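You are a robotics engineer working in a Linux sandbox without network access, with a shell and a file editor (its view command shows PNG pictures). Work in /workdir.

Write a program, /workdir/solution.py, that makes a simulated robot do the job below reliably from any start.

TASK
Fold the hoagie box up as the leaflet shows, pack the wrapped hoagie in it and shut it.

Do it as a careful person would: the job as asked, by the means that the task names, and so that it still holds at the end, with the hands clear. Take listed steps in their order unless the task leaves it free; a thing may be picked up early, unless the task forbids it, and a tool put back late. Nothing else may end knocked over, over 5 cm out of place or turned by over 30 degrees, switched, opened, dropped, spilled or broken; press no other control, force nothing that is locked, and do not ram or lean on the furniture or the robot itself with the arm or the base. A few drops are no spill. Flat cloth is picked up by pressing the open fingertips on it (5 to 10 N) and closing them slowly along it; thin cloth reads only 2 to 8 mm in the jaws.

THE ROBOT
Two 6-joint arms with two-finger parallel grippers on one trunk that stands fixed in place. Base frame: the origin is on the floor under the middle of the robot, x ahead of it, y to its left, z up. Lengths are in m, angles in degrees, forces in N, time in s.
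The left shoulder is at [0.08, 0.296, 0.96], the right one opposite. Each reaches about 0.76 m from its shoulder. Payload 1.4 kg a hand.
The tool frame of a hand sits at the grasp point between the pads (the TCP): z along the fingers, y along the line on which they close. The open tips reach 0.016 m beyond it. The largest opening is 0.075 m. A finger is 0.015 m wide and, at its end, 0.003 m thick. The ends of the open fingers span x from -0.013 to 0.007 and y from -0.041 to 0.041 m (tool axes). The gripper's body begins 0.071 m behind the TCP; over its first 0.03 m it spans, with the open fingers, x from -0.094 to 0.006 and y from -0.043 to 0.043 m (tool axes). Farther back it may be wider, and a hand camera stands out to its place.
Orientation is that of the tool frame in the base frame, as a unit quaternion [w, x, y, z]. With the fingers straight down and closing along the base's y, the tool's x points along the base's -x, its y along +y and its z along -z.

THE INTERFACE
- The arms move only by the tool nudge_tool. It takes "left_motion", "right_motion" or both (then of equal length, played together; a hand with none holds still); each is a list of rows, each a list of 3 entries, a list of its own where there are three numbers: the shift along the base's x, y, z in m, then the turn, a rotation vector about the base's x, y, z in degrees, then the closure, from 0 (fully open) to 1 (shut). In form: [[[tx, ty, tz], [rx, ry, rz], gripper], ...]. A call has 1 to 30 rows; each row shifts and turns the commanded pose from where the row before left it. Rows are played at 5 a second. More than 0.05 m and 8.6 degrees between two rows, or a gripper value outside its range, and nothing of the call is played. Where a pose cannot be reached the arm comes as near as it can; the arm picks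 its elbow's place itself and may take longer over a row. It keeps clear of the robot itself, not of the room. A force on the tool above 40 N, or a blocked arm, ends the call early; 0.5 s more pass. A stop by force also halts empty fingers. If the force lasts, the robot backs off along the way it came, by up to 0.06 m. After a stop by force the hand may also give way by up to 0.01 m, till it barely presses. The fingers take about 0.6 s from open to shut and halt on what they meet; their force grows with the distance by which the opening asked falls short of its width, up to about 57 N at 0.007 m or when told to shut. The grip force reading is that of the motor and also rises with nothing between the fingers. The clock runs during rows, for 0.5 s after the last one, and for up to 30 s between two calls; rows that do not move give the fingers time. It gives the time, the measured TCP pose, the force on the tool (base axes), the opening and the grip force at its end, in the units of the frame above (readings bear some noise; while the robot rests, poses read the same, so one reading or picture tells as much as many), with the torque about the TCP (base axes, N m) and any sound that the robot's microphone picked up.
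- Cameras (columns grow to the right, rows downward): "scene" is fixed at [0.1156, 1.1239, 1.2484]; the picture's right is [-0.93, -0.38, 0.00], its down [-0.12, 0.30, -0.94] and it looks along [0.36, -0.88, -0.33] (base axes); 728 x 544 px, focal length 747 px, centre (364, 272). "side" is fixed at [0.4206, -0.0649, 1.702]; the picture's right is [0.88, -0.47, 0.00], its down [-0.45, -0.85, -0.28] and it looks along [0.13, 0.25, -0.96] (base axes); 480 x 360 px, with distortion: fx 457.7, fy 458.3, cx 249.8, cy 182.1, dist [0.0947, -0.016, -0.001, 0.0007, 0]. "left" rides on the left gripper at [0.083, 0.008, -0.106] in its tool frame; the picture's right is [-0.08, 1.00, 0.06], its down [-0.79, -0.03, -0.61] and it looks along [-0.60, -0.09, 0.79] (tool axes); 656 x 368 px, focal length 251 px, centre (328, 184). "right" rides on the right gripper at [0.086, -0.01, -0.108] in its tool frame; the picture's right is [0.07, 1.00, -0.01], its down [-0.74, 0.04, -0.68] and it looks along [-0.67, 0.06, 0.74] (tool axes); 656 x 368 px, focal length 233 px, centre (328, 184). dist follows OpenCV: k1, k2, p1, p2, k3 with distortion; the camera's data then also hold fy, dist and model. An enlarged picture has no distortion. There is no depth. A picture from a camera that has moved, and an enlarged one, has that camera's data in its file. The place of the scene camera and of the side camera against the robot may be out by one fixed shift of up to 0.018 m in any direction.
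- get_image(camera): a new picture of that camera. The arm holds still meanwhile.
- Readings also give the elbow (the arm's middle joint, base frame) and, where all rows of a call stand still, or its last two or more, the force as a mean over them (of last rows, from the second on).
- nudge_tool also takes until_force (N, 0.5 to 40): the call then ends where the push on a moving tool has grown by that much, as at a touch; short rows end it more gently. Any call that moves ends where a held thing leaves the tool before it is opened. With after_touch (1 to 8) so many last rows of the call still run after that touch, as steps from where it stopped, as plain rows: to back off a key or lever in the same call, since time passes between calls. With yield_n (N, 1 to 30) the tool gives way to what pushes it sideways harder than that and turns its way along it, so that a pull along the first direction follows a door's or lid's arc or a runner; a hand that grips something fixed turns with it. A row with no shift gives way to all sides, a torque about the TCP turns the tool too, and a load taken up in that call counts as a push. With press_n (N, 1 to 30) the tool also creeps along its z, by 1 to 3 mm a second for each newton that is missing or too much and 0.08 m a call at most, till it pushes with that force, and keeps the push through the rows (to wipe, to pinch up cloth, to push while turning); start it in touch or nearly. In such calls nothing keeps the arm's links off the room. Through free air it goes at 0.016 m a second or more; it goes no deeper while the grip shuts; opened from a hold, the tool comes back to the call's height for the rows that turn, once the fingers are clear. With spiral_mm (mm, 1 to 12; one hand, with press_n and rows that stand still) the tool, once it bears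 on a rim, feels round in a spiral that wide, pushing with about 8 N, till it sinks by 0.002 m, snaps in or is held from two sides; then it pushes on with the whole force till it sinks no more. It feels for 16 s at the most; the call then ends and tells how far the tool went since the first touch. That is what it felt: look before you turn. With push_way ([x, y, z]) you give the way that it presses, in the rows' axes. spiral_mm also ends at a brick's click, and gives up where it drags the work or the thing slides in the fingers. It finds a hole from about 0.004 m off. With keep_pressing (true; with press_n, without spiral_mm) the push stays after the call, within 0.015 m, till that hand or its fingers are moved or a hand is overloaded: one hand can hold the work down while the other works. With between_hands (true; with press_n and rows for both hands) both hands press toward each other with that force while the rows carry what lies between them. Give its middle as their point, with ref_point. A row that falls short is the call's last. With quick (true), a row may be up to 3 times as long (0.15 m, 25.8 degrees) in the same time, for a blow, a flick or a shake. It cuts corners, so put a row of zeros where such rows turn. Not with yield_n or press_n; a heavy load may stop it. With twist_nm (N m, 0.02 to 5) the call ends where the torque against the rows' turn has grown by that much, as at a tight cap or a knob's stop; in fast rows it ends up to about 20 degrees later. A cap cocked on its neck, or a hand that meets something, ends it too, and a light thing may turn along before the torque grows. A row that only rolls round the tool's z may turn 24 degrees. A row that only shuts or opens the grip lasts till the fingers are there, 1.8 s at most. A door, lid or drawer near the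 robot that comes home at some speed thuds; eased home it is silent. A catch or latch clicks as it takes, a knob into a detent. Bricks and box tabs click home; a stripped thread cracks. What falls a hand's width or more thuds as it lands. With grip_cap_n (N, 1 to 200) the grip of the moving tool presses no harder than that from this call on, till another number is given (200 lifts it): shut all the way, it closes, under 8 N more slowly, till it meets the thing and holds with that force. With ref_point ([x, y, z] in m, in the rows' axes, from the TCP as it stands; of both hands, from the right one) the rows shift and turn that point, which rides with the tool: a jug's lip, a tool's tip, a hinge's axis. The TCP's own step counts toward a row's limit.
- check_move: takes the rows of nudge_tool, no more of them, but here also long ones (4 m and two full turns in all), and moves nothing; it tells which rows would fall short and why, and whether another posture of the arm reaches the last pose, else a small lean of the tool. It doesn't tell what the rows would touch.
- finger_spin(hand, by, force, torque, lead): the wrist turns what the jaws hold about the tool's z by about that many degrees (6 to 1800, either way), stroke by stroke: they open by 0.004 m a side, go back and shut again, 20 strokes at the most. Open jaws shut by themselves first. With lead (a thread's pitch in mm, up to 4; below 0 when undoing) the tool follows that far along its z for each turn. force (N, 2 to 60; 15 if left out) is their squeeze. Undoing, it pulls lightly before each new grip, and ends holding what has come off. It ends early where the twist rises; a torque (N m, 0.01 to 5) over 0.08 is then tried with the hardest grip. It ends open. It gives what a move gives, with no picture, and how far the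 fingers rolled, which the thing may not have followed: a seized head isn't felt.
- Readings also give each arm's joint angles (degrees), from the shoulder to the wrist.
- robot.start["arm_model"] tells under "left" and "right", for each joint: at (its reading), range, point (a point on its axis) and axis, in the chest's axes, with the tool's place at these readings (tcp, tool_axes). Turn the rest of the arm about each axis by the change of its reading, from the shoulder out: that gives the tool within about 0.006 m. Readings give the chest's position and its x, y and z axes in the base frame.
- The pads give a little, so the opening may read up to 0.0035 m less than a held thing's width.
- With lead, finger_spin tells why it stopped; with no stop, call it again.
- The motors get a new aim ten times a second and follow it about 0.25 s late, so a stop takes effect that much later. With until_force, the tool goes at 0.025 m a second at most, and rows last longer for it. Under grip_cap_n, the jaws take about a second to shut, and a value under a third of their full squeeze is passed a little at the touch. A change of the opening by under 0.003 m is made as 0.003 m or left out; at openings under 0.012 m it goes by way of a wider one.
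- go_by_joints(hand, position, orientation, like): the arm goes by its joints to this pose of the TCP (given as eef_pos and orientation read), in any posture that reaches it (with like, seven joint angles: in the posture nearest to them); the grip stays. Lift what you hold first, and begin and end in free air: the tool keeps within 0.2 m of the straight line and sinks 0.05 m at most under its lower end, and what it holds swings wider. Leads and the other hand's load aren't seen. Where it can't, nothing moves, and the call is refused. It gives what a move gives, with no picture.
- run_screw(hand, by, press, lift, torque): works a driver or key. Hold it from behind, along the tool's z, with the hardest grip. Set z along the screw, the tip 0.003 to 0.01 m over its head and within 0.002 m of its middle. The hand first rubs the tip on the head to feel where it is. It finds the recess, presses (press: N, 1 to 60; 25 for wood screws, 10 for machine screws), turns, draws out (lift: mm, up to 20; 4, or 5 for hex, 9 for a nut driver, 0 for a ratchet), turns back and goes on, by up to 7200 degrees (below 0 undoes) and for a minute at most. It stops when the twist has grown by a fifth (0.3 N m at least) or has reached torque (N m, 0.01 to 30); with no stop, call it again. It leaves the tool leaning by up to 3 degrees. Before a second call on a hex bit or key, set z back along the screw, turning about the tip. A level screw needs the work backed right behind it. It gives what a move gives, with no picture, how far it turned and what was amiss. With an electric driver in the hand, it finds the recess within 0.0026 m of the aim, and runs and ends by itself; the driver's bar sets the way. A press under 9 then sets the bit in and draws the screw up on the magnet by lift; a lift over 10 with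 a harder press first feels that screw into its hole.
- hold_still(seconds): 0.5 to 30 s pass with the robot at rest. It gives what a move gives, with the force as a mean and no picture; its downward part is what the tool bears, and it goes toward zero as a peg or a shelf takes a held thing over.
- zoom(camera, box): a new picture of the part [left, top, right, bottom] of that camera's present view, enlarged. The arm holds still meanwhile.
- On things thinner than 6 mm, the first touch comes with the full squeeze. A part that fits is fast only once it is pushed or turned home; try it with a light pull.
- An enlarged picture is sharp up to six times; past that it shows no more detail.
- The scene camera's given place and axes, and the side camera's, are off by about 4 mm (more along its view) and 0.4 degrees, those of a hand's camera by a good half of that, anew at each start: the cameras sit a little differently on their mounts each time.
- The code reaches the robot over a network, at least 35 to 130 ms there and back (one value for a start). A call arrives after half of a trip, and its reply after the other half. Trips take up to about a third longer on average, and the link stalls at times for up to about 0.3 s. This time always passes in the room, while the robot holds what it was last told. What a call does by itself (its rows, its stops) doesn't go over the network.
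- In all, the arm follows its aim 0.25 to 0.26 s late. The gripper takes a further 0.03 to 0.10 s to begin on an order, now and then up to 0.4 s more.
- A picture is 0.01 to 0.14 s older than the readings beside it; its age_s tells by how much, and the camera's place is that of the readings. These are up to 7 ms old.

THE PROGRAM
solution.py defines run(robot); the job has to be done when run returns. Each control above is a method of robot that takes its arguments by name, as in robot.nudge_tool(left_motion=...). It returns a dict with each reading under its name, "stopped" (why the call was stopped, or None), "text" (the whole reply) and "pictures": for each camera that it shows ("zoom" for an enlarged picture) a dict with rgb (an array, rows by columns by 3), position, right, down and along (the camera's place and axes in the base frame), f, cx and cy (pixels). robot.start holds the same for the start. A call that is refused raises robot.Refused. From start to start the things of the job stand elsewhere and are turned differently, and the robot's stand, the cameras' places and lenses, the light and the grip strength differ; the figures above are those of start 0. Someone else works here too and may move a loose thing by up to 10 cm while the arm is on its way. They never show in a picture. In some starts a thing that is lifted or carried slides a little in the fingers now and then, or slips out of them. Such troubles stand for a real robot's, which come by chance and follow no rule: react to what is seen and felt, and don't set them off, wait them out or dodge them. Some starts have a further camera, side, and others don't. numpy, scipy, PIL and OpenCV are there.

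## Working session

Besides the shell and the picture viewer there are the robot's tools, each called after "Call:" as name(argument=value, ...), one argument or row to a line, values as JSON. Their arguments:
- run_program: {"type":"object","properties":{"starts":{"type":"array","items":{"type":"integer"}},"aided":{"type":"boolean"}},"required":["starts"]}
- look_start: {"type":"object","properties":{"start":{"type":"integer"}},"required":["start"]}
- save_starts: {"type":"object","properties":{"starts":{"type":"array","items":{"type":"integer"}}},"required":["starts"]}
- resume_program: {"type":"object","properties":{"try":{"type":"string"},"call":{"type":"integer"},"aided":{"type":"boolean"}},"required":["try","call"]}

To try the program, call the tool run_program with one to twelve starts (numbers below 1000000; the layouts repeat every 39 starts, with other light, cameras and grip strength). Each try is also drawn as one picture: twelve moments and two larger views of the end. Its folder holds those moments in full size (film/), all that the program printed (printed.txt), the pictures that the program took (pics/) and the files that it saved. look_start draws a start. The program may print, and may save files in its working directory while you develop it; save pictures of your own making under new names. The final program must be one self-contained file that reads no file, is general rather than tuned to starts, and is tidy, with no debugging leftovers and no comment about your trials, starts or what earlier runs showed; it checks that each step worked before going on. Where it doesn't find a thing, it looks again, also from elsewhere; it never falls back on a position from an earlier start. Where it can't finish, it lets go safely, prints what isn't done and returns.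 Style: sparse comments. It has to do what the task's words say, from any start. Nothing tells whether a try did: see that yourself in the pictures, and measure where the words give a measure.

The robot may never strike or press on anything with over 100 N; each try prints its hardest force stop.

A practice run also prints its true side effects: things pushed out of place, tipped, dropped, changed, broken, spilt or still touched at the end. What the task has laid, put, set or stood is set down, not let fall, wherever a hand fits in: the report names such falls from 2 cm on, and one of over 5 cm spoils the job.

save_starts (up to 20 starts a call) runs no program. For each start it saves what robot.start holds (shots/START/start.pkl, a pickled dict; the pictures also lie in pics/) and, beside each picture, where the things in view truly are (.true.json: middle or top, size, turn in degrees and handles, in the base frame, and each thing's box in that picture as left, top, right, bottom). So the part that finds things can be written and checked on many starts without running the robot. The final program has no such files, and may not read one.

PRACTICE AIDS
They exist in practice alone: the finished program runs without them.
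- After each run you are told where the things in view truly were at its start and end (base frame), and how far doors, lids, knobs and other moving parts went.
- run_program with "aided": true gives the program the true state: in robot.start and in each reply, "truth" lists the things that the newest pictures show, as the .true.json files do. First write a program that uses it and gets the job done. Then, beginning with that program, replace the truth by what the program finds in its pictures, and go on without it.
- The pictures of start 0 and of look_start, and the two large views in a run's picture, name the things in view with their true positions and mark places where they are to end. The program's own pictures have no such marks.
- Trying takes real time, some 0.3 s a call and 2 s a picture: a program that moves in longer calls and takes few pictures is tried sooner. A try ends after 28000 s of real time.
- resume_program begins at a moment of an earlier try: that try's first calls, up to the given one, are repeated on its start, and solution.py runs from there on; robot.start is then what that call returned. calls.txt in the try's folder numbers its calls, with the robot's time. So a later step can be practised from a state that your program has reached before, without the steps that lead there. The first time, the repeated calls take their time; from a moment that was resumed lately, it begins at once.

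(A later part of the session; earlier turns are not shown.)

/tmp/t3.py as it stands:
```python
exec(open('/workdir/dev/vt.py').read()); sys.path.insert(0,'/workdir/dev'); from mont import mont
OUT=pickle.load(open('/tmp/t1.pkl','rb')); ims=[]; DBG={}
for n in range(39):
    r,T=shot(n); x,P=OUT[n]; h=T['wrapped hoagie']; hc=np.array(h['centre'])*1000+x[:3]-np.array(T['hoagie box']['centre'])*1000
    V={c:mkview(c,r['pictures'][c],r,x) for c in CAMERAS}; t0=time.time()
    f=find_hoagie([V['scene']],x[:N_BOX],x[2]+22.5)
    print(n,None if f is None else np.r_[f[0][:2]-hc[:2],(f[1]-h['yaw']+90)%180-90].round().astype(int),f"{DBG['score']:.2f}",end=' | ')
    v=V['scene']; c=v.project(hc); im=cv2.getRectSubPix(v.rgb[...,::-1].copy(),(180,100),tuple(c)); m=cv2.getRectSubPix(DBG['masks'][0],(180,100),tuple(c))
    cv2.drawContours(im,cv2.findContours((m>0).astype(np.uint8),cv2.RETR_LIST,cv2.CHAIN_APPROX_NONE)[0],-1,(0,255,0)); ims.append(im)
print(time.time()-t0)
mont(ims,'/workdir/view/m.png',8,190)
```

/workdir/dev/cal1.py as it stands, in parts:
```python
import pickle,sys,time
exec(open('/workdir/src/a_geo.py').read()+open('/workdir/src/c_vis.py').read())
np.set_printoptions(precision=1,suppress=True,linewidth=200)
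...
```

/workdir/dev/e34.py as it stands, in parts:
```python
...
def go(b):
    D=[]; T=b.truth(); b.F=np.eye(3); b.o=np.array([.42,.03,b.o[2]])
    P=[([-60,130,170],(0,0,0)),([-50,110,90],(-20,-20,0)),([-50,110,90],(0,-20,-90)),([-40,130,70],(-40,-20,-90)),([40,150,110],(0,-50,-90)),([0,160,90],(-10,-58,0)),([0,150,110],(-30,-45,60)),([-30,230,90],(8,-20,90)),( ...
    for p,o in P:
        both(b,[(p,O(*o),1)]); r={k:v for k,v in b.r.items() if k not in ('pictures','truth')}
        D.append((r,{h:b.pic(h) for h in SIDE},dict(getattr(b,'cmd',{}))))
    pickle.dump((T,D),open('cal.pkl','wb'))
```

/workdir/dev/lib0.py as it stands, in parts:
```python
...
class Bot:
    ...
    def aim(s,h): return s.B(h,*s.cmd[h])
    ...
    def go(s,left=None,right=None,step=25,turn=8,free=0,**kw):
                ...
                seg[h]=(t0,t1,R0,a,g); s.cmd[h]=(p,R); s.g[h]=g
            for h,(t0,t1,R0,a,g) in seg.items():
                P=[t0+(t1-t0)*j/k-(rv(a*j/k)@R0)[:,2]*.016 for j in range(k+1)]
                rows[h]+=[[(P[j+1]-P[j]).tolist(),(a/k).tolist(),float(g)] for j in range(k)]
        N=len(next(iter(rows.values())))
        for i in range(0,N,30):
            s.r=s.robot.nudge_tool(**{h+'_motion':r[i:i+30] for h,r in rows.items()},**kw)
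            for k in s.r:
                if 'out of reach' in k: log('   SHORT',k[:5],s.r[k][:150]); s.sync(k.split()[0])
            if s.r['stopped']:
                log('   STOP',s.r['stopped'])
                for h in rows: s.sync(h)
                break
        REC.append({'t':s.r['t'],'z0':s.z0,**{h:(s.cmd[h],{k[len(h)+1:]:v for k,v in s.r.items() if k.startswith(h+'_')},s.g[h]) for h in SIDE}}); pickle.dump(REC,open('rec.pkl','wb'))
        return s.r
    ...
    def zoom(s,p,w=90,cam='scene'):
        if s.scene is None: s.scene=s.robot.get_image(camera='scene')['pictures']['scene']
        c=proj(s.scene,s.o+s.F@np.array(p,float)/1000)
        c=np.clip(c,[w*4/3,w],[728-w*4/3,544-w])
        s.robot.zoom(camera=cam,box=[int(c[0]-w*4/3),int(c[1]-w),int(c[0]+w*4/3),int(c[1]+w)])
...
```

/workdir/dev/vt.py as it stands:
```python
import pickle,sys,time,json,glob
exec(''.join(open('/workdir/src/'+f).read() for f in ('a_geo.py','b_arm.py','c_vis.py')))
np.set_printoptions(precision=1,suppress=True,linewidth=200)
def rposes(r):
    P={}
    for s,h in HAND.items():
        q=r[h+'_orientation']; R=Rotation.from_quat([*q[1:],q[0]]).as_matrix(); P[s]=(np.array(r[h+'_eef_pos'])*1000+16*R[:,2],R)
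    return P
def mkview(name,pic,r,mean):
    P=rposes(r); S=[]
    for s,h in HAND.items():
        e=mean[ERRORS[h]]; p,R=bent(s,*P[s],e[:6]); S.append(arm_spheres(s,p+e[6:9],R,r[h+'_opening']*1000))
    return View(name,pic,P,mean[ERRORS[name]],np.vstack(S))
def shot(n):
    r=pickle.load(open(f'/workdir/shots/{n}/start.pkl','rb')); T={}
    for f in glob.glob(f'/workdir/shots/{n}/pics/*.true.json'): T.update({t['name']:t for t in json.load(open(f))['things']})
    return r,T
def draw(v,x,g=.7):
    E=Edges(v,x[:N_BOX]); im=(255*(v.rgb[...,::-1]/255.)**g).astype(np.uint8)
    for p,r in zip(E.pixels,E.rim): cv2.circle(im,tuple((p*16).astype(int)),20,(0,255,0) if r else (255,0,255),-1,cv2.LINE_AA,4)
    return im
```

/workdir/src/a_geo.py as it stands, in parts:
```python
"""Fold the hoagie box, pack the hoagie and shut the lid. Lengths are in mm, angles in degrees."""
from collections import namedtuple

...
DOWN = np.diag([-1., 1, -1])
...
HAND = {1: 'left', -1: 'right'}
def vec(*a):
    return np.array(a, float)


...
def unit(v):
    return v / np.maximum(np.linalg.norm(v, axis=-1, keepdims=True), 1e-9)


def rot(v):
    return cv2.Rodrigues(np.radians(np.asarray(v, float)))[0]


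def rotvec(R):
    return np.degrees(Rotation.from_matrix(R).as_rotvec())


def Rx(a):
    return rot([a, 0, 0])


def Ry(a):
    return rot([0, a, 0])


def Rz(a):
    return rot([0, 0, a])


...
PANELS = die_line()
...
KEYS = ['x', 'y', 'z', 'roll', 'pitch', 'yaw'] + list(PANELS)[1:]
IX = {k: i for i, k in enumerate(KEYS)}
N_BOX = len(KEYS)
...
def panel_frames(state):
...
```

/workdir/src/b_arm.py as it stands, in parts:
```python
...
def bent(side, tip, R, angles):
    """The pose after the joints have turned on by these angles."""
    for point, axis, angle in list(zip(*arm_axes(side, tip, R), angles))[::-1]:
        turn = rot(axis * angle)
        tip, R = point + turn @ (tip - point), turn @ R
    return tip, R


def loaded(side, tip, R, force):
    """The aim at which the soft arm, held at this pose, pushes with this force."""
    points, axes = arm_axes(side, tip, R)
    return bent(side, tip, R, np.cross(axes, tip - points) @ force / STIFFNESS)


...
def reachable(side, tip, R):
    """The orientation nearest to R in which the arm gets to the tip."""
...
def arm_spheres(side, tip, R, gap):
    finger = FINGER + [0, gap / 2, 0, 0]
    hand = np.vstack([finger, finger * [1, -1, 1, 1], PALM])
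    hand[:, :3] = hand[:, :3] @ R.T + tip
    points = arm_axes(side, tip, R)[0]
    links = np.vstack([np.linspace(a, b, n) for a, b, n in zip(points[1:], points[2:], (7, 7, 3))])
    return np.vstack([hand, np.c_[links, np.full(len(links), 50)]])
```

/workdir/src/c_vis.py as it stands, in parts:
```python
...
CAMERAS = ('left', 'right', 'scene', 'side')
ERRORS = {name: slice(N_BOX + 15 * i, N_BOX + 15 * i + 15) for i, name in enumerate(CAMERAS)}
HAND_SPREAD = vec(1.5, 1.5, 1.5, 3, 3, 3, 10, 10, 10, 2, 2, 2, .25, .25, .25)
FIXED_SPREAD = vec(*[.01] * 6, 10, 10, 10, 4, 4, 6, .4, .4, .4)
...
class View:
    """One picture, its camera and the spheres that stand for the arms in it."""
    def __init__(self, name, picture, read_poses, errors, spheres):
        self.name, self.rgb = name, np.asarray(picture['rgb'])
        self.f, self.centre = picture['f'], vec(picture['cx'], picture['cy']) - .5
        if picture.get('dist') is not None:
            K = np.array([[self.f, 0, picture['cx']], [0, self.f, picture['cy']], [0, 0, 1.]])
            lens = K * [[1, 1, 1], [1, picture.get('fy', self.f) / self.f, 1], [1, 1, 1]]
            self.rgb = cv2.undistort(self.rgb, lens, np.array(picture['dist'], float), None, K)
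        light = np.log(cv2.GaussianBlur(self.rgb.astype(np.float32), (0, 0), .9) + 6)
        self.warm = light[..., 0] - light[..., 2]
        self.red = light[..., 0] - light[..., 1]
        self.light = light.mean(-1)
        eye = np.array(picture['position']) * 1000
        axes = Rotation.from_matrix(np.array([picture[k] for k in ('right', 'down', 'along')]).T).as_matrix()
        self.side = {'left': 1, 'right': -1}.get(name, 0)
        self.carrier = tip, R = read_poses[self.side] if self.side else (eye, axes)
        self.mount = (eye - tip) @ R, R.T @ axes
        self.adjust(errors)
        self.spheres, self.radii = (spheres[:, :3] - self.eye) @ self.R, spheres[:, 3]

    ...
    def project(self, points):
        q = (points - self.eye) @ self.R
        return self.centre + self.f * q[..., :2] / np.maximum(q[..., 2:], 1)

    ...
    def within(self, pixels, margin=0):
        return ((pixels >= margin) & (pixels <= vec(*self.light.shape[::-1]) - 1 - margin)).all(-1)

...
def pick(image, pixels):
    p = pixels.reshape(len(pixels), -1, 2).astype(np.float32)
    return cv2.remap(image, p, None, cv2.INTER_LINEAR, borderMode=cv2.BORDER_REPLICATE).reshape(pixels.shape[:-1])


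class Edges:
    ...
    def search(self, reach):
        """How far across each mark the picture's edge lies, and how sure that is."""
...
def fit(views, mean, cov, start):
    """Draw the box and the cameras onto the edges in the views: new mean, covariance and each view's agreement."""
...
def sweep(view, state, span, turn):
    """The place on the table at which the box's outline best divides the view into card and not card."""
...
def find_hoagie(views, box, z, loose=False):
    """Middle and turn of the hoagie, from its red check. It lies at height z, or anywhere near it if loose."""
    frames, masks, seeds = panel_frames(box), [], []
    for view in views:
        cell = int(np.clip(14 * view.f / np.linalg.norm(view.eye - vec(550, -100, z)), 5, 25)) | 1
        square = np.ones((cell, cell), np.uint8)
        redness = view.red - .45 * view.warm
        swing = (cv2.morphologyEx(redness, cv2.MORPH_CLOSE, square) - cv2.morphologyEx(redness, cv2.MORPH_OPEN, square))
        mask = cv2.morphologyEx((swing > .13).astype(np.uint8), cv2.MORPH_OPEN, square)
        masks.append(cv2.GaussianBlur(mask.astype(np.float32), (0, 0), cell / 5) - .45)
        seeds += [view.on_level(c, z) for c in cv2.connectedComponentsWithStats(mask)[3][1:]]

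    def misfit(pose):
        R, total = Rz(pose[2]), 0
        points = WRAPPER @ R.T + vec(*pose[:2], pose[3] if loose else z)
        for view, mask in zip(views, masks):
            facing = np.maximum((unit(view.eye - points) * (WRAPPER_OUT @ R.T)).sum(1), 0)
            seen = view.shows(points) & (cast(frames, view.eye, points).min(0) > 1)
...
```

View /workdir/view/m.png

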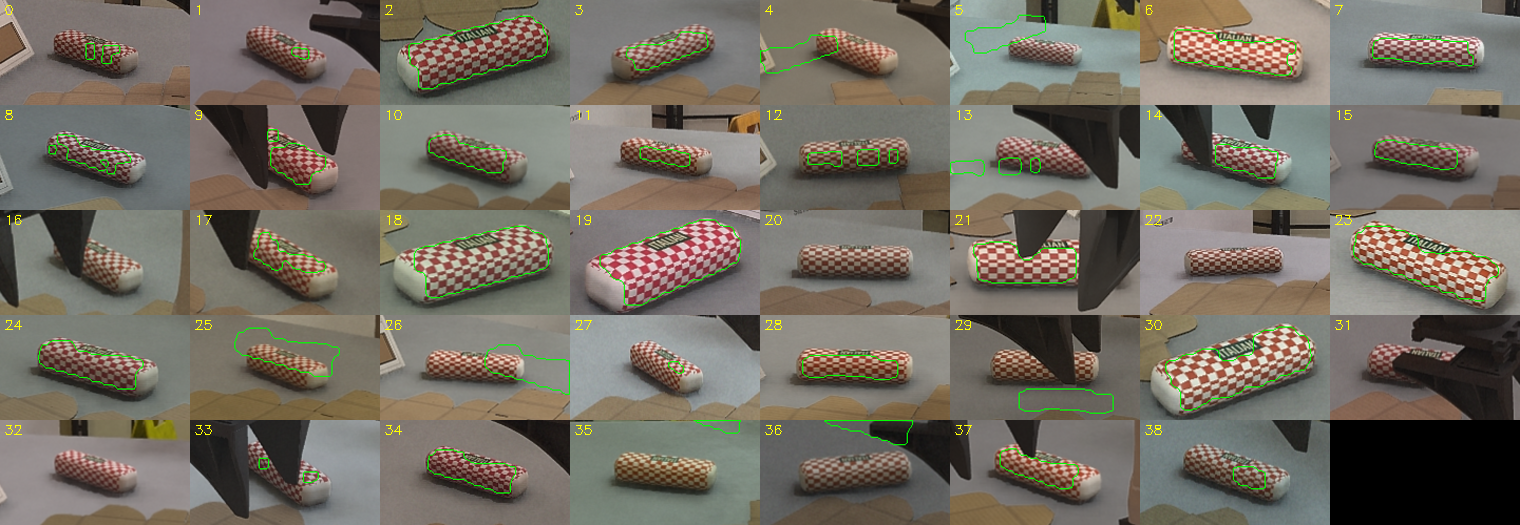

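```bash
cd /workdir && python3 - <<'P'
s=open('/workdir/src/c_vis.py').read()
a=s.index("        redness = view.red"); b=s.index("        masks.append(")
s=s[:a]+'''        swing = cv2.morphologyEx(view.light, cv2.MORPH_CLOSE, square) - cv2.morphologyEx(view.light, cv2.MORPH_OPEN, square)
        grey = np.percentile(pick(view.red, view.project(table[view.within(view.project(table))])), 35)
        mask = (swing > .1) & (cv2.morphologyEx(view.red, cv2.MORPH_CLOSE, square) > grey + .12)
        mask = cv2.morphologyEx(mask.astype(np.uint8), cv2.MORPH_OPEN, square)
'''+s[b:]
s=s.replace("""    for view in views:
        cell =""","""    table = np.stack(np.meshgrid(np.arange(350, 750, 20), np.arange(-350, 450, 20), z - 22), -1).reshape(-1, 3)
    views = [v for v in views if v.within(v.project(table)).sum() > 20]
    for view in views:
        cell =""")
open('/workdir/src/c_vis.py','w').write(s)
P
python3 /tmp/t3.py; sed -i "s/\[V\['scene'\]\]/list(V.values())[:3]/" /tmp/t3.py; cp view/m.png /tmp/m.png; python3 /tmp/t3.py; cp /tmp/m.png view/m.png
```

```text
0 [-3  1 -4] 0.49 | 1 [-2  3 -4] 0.50 | 2 [-2  1  1] 0.53 | 3 [5 7 6] 0.53 | 4 [-2 -2 -9] 0.48 | 5 [ 34  44 -63] 0.43 | 6 [ 1  3 -1] 0.53 | 7 [ 1 -8 -2] 0.51 | 8 [-3  0 -1] 0.53 | 9 [-44  17 -25] 0.36 | 10 [-1 -4 -3] 0.51 | 11 [-3  0 -8] 0.50 | 12 [ 2 -4  0] 0.49 | 13 [ 1 -3 -7] 0.47 | 14 [ -8  -9 -11] 0.38 | 15 [ 1 -6 -3] 0.49 | 16 [-25   3 -19] 0.29 | 17 [-15   3  -9] 0.48 | 18 [-4  3  3] 0.49 | 19 [-4 -1  1] 0.52 | 20 [ 5 -6  3] 0.48 | 21 [-9  7  9] 0.33 | 22 [ 6 -6  2] 0.45 | 23 [ 3 -1 -2] 0.52 | 24 [-2 -4 -3] 0.53 | 25 [-4 -1 -6] 0.48 | 26 [ 1 -4 -1] 0.51 | 27 [-4 11 -5] 0.54 | 28 [ 3 -5  0] 0.51 | 29 [ 38  40 -76] 0.35 | 30 [-4  1  1] 0.48 | 31 None 0.10 | 32 [ 0 -4 -3] 0.48 | 33 [-8  9 -2] 0.23 | 34 [-3 -2 -1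] 0.52 | 35 [-1 -5 -4] 0.51 | 36 [ 3 -6  4] 0.45 | 37 [-4 -2 -2] 0.48 | 38 [-2 -1 -1] 0.52 | 0.11665678024291992
0 [-6  0 -4] 0.77 | 1 [-3  2 -3] 0.91 | 2 [-1  0  1] 0.74 | 3 [-3  1 11] 1.02 | 4 [ -1  -2 -10] 0.49 | 5 [ -4   4 -10] 0.70 | 6 [-2  3  0] 0.71 | 7 [  4 -14  -3] 0.53 | 8 [-9  2 -4] 0.61 | 9 [-15  -9 -11] 0.67 | 10 [ 1  0 -2] 0.94 | 11 [-2 -3 -5] 0.69 | 12 [ 2 -5 -2] 0.85 | 13 [ -5  -7 -12] 0.66 | 14 [ 0 -5 -2] 0.55 | 15 [-1 -3 -4] 0.54 | 16 [-19  -1 -11] 0.77 | 17 [-4 -1 -2] 0.90 | 18 [-7  2  4] 0.63 | 19 [-5 -3  0] 0.93 | 20 [ 6 -5  2] 0.47 | 21 [-5  0 -3] 1.06 | 22 [ 1  1 -1] 0.83 | 23 [ 2 -1 -1] 0.89 | 24 [21 -9  2] 0.89 | 25 [ 1  0 -8] 0.44 | 26 [  1 -10 -11] 0.45 | 27 [-3  5 -2] 0.99 | 28 [ 0 -5  1] 0.91 | 29 [ 2 -3 -2] 0.92 | 30 [-3 -2  1] 0.78 | 31 [37  8  3] 0.17 | 32 [ 1  5 -5] 0.59 | 33 None 0.09 | 34 [ 0 -6  0] 0.70 | 35 [ 0 -4 -3] 0.48 | 36 [  1 -11   2] 0.99 | 37 [-4 -2 -1] 0.74 | 38 [ 0 -4 -4] 0.91 | 0.32360100746154785
```

```bash
cd /workdir && sed -i '/DBG.update/d' src/c_vis.py && cat > src/d_rig.py <<'P'


# ---------------------------------------------------------------- the robot
# Poses are written in the box's axes as for the left hand; for the right hand they are mirrored.

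Pose = namedtuple('Pose', 'p R gap force', defaults=(0, (0, 0, 0)))
LEVEL = {'z': 0, 'roll': 0, 'pitch': 0}


class Failed(Exception):
    pass


def hand(ahead, inward, spin):
    """Fingers down, then leant so that the wrist goes ahead and inward; spin 90 has the camera inward."""
    return Ry(ahead) @ Rx(inward) @ Rz(spin) @ DOWN


def turned(pose, centre, turn):
    return pose._replace(p=centre + turn @ (pose.p - vec(*centre)), R=turn @ pose.R)


def shifted(pose, by):
    return pose._replace(p=pose.p + vec(*by))


def backed(pose, by):
    return shifted(pose, -by * pose.R[:, 2])


def gaping(pose, gap):
    return pose._replace(gap=gap, force=(0, 0, 0))


def pushing(pose, *force):
    return pose._replace(force=force)


WATCH = Pose((-65, 165, 140), hand(0, -12, -50))


class Rig:
    """The robot, with the best estimate of the box's state and of the errors of the arms and cameras."""

    def __init__(self, robot):
        self.robot, self.reading = robot, robot.start
        self.cameras = [name for name in CAMERAS if name in robot.start['pictures']]
        self.wide = {name: dict(robot.start['pictures'][name], rgb=None, size=robot.start['pictures'][name]['rgb'].shape[1::-1])
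                     for name in self.cameras[2:]}
        self.mean = np.r_[400, 130, 737., np.zeros(N_BOX + 57)]
        self.cov = np.diag(np.r_[200, 200, 15, .01, .01, 40, [.01] * 16,
                                 HAND_SPREAD, HAND_SPREAD, FIXED_SPREAD, FIXED_SPREAD] ** 2)
        self.table, self.flat, self.heard = self.mean[2], True, ''
        self.aim = {s: self.read(s) for s in HAND}
        self.gap = {s: self.opening(s) for s in HAND}
        self.trim = {s: np.zeros(3) for s in HAND}
        self.unsure = set()

    def __getitem__(self, key):
        return self.mean[IX[key]]

    def opening(self, s):
        return self.reading[HAND[s] + '_opening'] * 1000

    def read(self, s):
        w, *xyz = self.reading[HAND[s] + '_orientation']
        R = Rotation.from_quat([*xyz, w]).as_matrix()
        return np.array(self.reading[HAND[s] + '_eef_pos']) * 1000 + 16 * R[:, 2], R

    def real(self, s):
        errors = self.mean[ERRORS[HAND[s]]]
        tip, R = bent(s, *self.read(s), errors[:6])
        return tip + errors[6:9], R

    def frame(self, s, spot=None):
        x, y, yaw = self.mean[[0, 1, 5]] if spot is None else spot
        mirror = np.diag([1., s, 1])
        return vec(x, y, self.table), Rz(yaw) @ mirror, mirror

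    def at(self, s):
        (origin, axes, mirror), (tip, R) = self.frame(s), self.real(s)
        return Pose((tip - origin) @ axes, axes.T @ R @ mirror, self.gap[s])

    def over(self, s, spot, pose):
        """The pose that is written for a thing standing at this x, y and yaw."""
        (origin, axes, _), (there, its_axes, _) = self.frame(s), self.frame(s, spot)
        return pose._replace(p=(there + its_axes @ pose.p - origin) @ axes, R=axes.T @ its_axes @ pose.R)

    def panel(self, s, name, changes=()):
        state = self.mean[:N_BOX] - np.r_[self.mean[:2], self.table, 0, 0, self['yaw'], np.zeros(16)]
        for key, value in dict(changes).items():
            state[IX[key]] = value
        (R, t), k, mirror = panel_frames(state), list(PANELS).index(name), np.diag([1., s, 1])
        return mirror @ R[k] @ mirror, mirror @ t[k]

    def on(self, s, name, pose, changes=()):
        """Where a pose that is written for the flat blank has gone with this panel."""
        R, t = self.panel(s, name, changes)
        return pose._replace(p=R @ pose.p + t, R=R @ pose.R)

    def command(self, s, pose):
        (origin, axes, mirror), errors = self.frame(s), self.mean[ERRORS[HAND[s]]]
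        tip = origin + axes @ pose.p - errors[6:9]
        tip, R = bent(s, tip, reachable(s, tip, axes @ pose.R @ mirror), -errors[:6])
        return (*loaded(s, tip, R, axes @ pose.force), pose.gap)

    def rows_to(self, aims, goals, step):
        """Rows that take the fingertips straight from the aims to the goals, each with the aims after it."""
        turns = {s: rotvec(goals[s][1] @ aims[s][1].T) for s in goals}
        n = int(max(max(np.linalg.norm(goals[s][0] - aims[s][0]) / step, np.linalg.norm(turns[s]) / 8) for s in goals)) + 1
        rows, now, done = [], dict(aims), 1
        while done <= n:
            row, lagging = {}, False
            for s, (tip, _, gap) in goals.items():
                tip = aims[s][0] + (tip - aims[s][0]) * done / n
                turn = rotvec(reachable(s, tip, rot(turns[s] * done / n) @ aims[s][1]) @ now[s][1].T)
                if np.linalg.norm(turn) > 8.4:
                    turn, lagging = unit(turn) * 8.4, True
                R = rot(turn) @ now[s][1]
                shift = tip - now[s][0] - 16 * (R - now[s][1])[:, 2]
                row[s], now[s] = [(shift / 1000).tolist(), turn.tolist(), float(np.clip(1 - gap / 75, 0, 1))], (tip, R)
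            rows.append((row, dict(now)))
            done += not lagging
        return rows

    def move(self, ways, step=25, **options):
        """Play a list of poses for one hand or for both together."""
        length = max(map(len, ways.values()))
        goals = [{s: self.command(s, way[min(i, len(way) - 1)]) for s, way in ways.items()} for i in range(length)]
        for s in ways:
            self.trim[s] = np.zeros(3)
        for _ in range(4):
            rows, aims = [], self.aim
            for i, goal in enumerate(goals):
                rows += [(*row, i) for row in self.rows_to(aims, goal, step)]
                aims = rows[-1][1]
            while rows:
                part, rows = rows[:30], rows[30:]
                motion = {HAND[s] + '_motion': [row[0][s] for row in part] for s in goals[0]}
                self.note(self.robot.nudge_tool(**motion, **options))
                self.aim = dict(part[-1][1])
                self.gap.update({s: goal[2] for s, goal in goals[part[-1][2]].items()})
                if self.reading['stopped']:
                    break
            else:
                return
            # A stop drops the commands of both arms, so a holding hand gets its own anew.
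            reason, kept = self.reading['stopped'], {s: (*self.aim[s], self.gap[s]) for s in HAND}
            self.aim = {s: self.read(s) for s in HAND}
            if 'left the tool' not in reason or options:
                raise Failed(reason)
            row = re.search(r'row (\d+)', reason)
            goals = [{**kept, **goal} for goal in goals[part[:int(row[1]) if row else None][-1][2]:]]
        raise Failed(reason)

    def go(self, s, *poses, **options):
        self.move({s: poses}, **options)

    def steer(self, ways, step=10, rounds=3, limit=22, **options):
        """Like move, but the soft arms are then corrected until the fingertips are at the last pose."""
        trim = {s: self.trim[s] for s in ways}
        for _ in range(rounds):
            self.move({s: [shifted(pose, trim[s]) for pose in way] for s, way in ways.items()}, step, **options)
            ways = {s: way[-1:] for s, way in ways.items()}
            miss = {s: way[0].p - self.at(s).p for s, way in ways.items()}
            if max(map(np.linalg.norm, miss.values())) < 2.5:
                break
            for s in ways:
                trim[s] = trim[s] + .9 * miss[s]
                trim[s] = unit(trim[s]) * min(np.linalg.norm(trim[s]), limit)
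        self.trim.update(trim)

    def reach(self, s, *poses, **options):
        self.steer({s: poses}, **options)

    def grip(self, s, gap, **options):
        self.gap[s] = gap
        self.note(self.robot.nudge_tool(**{HAND[s] + '_motion': [[[0] * 3, [0] * 3, 1 - gap / 75]]}, **options))
        if self.reading['stopped']:
            self.aim = {s: self.read(s) for s in HAND}

    def pinch(self, s):
        self.grip(s, 0)
        return 1 < self.opening(s) < 5

    def watch(self, *sides):
        """Take hands to where they see the box; there, in free air, a command that fell short is set right."""
        self.move({s: [WATCH] for s in sides})
        for s in self.unsure & set(sides):
            self.aim[s] = self.read(s)
            self.unsure.discard(s)

    def wait(self, seconds):
        self.note(self.robot.hold_still(seconds=seconds))

    def note(self, reading):
        self.reading = reading
        self.heard += str(reading.get('heard') or '')
        self.unsure |= {s for s in HAND for key in reading if key.startswith(HAND[s]) and 'out of reach' in key}

    def view(self, name, picture=None, about=None, size=330):
        if picture is None and name in self.wide:
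            wide = self.wide[name]
            about = self.frame(1)[0] + vec(50, 0, 50) if about is None else about
            q = np.array([wide[k] for k in ('right', 'down', 'along')]) @ (about - 1000 * np.array(wide['position']))
            half = np.minimum(wide['f'] * size / q[2] * vec(1, .7), vec(*wide['size']) / 2)
            centre = np.clip(vec(wide['cx'], wide['cy']) + wide['f'] * q[:2] / q[2], half, wide['size'] - half)
            picture = self.robot.zoom(camera=name, box=[int(a) for a in (*centre - half, *centre + half)])['pictures']['zoom']
        elif picture is None:
            picture = self.robot.get_image(camera=name)['pictures'][name]
        spheres = np.vstack([arm_spheres(s, *self.real(s), self.opening(s)) for s in HAND])
        return View(name, picture, {s: self.read(s) for s in HAND}, self.mean[ERRORS[name]], spheres)

    def look(self, expected=()):
        """Measure the box anew. What may have changed is given as key: (value or None, spread)."""
        spreads = {'x': (None, 7), 'y': (None, 7), 'yaw': (None, 3)}
        if not self.flat:
            spreads.update({key: (None, 3) for key in KEYS[6:]}, z=(0, .5), roll=(0, .4), pitch=(0, .7))
        spreads.update(expected)
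        mean, cov = self.mean.copy(), self.cov.copy()
        for key, (value, spread) in spreads.items():
            i = IX[key]
            cov[i] = cov[:, i] = 0
            cov[i, i] = spread ** 2
            if value is not None:
                mean[i] = value + self.table * (key == 'z')
        self.views = [self.view(name) for name in self.cameras[:3]]
        self.settle(mean, cov)

    def settle(self, mean, cov):
        found, new_cov, agreement = fit(self.views, mean, cov, mean)
        if self.flat:
            self.mean, self.cov, self.table = found, new_cov, found[2]
        else:
            self.mean[:N_BOX] = found[:N_BOX]
P
sed -i 's/^from collections import namedtuple/import re\nfrom collections import namedtuple/; /^MIRROR = /d' src/a_geo.py
```

```text
(no output)
```

```bash
cd /workdir && cat > /tmp/t4.py <<'P'
exec(open('/workdir/dev/vt.py').read()); import itertools
L=pickle.load(open('/workdir/dev/layouts.pkl','rb'))
C=sorted(itertools.product((0,20,40,55,70),(20,28,35,40),(0,6,-6,12,-12,17,-17),(0,10,-10)),key=lambda c:c[0]+c[1]+3*abs(c[2])+3*abs(c[3]))
for n,(e,b,h) in L.items():
    for a,l,r,d in C:
        Q=Rz(h[3]); tip=vec(h[0],h[1],b[2]+10)-a*Q[:,0]; R=Q@Rz(d)@Rx(r)@Ry(-l)@DOWN
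        if np.allclose(reachable(-1,tip,R),R): print(n,h[[0,1,3]].astype(int),(a,l,r,d),end=' | '); break
    else: print(n,h.astype(int),'NONE',end=' | ')
P
python3 /tmp/t4.py
```

```text
0 [699 -92 -18] (0, 40, 17, 0) | 1 [ 555 -118  -33] (0, 20, 0, 0) | 2 [ 637 -142   20] (0, 28, 0, 0) | 3 [ 565 -128   49] (0, 20, 0, 0) | 4 [648 -74 -18] (0, 40, 6, 0) | 5 [ 610 -220   -4] (0, 20, 0, 0) | 6 [ 642 -208  -35] (0, 35, 0, 0) | 7 [ 566 -234   12] (0, 20, 0, 0) | 8 [677   5  -2] (70, 40, 0, 0) | 9 [598   8  -7] (0, 40, 0, 0) | 10 [ 616 -139  -10] (0, 28, 0, 0) | 11 [ 602 -233  -24] (0, 20, 0, 0) | 12 [ 515 -209   11] (0, 20, 0, 0) | 13 [634 -41   8] (0, 35, 0, 0) | 14 [574 -94  10] (0, 20, 0, 0) | 15 [723  -4  -5] (70, 40, 17, 0) | 16 [571 -91  -8] (0, 20, 0, 0) | 17 [ 529 -231  -20] (0, 20, 0, 0) | 18 [689 -21   2] (55, 40, 0, 0) | 19 [613 -93   7] (0, 28, 0, 0) | 20 [ 659 -160   31] (0, 35, 0, 0) | 21 [ 535 -188  -20] (0, 20, 0, 0) | 22 [ 680 -133   28] (0, 40, 0, 0) | 23 [ 651 -110  -40] (0, 35, 12, 0) | 24 [584  -5  -1] (0, 35, 0, 0) | 25 [618 -92 -17] (0, 35, 0, 0) | 26 [669  35  28] (40, 40, 0, 0) | 27 [ 544 -124  -41] (0, 20, 0, 0) | 28 [ 617 -135   13] (0, 28, 0, 0) | 29 [553 -54  15] (0, 20, 0, 0) | 30 [ 602 -192  -12] (0, 20, 0, 0) | 31 [568  33  15] (0, 35, 0, 0) | 32 [ 595 -178  -37] (0, 20, 0, 0) | 33 [555 -97 -27] (0, 20, 0, 0) | 34 [ 611 -110  -11] (0, 28, 0, 0) | 35 [702 -79 -12] (55, 40, 0, 0) | 36 [609 -48  33] (0, 28, 0, 0) | 37 [575 -94   4] (0, 20, 0, 0) | 38 [ 497 -157   -9] (0, 20, 0, 0) | 
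```

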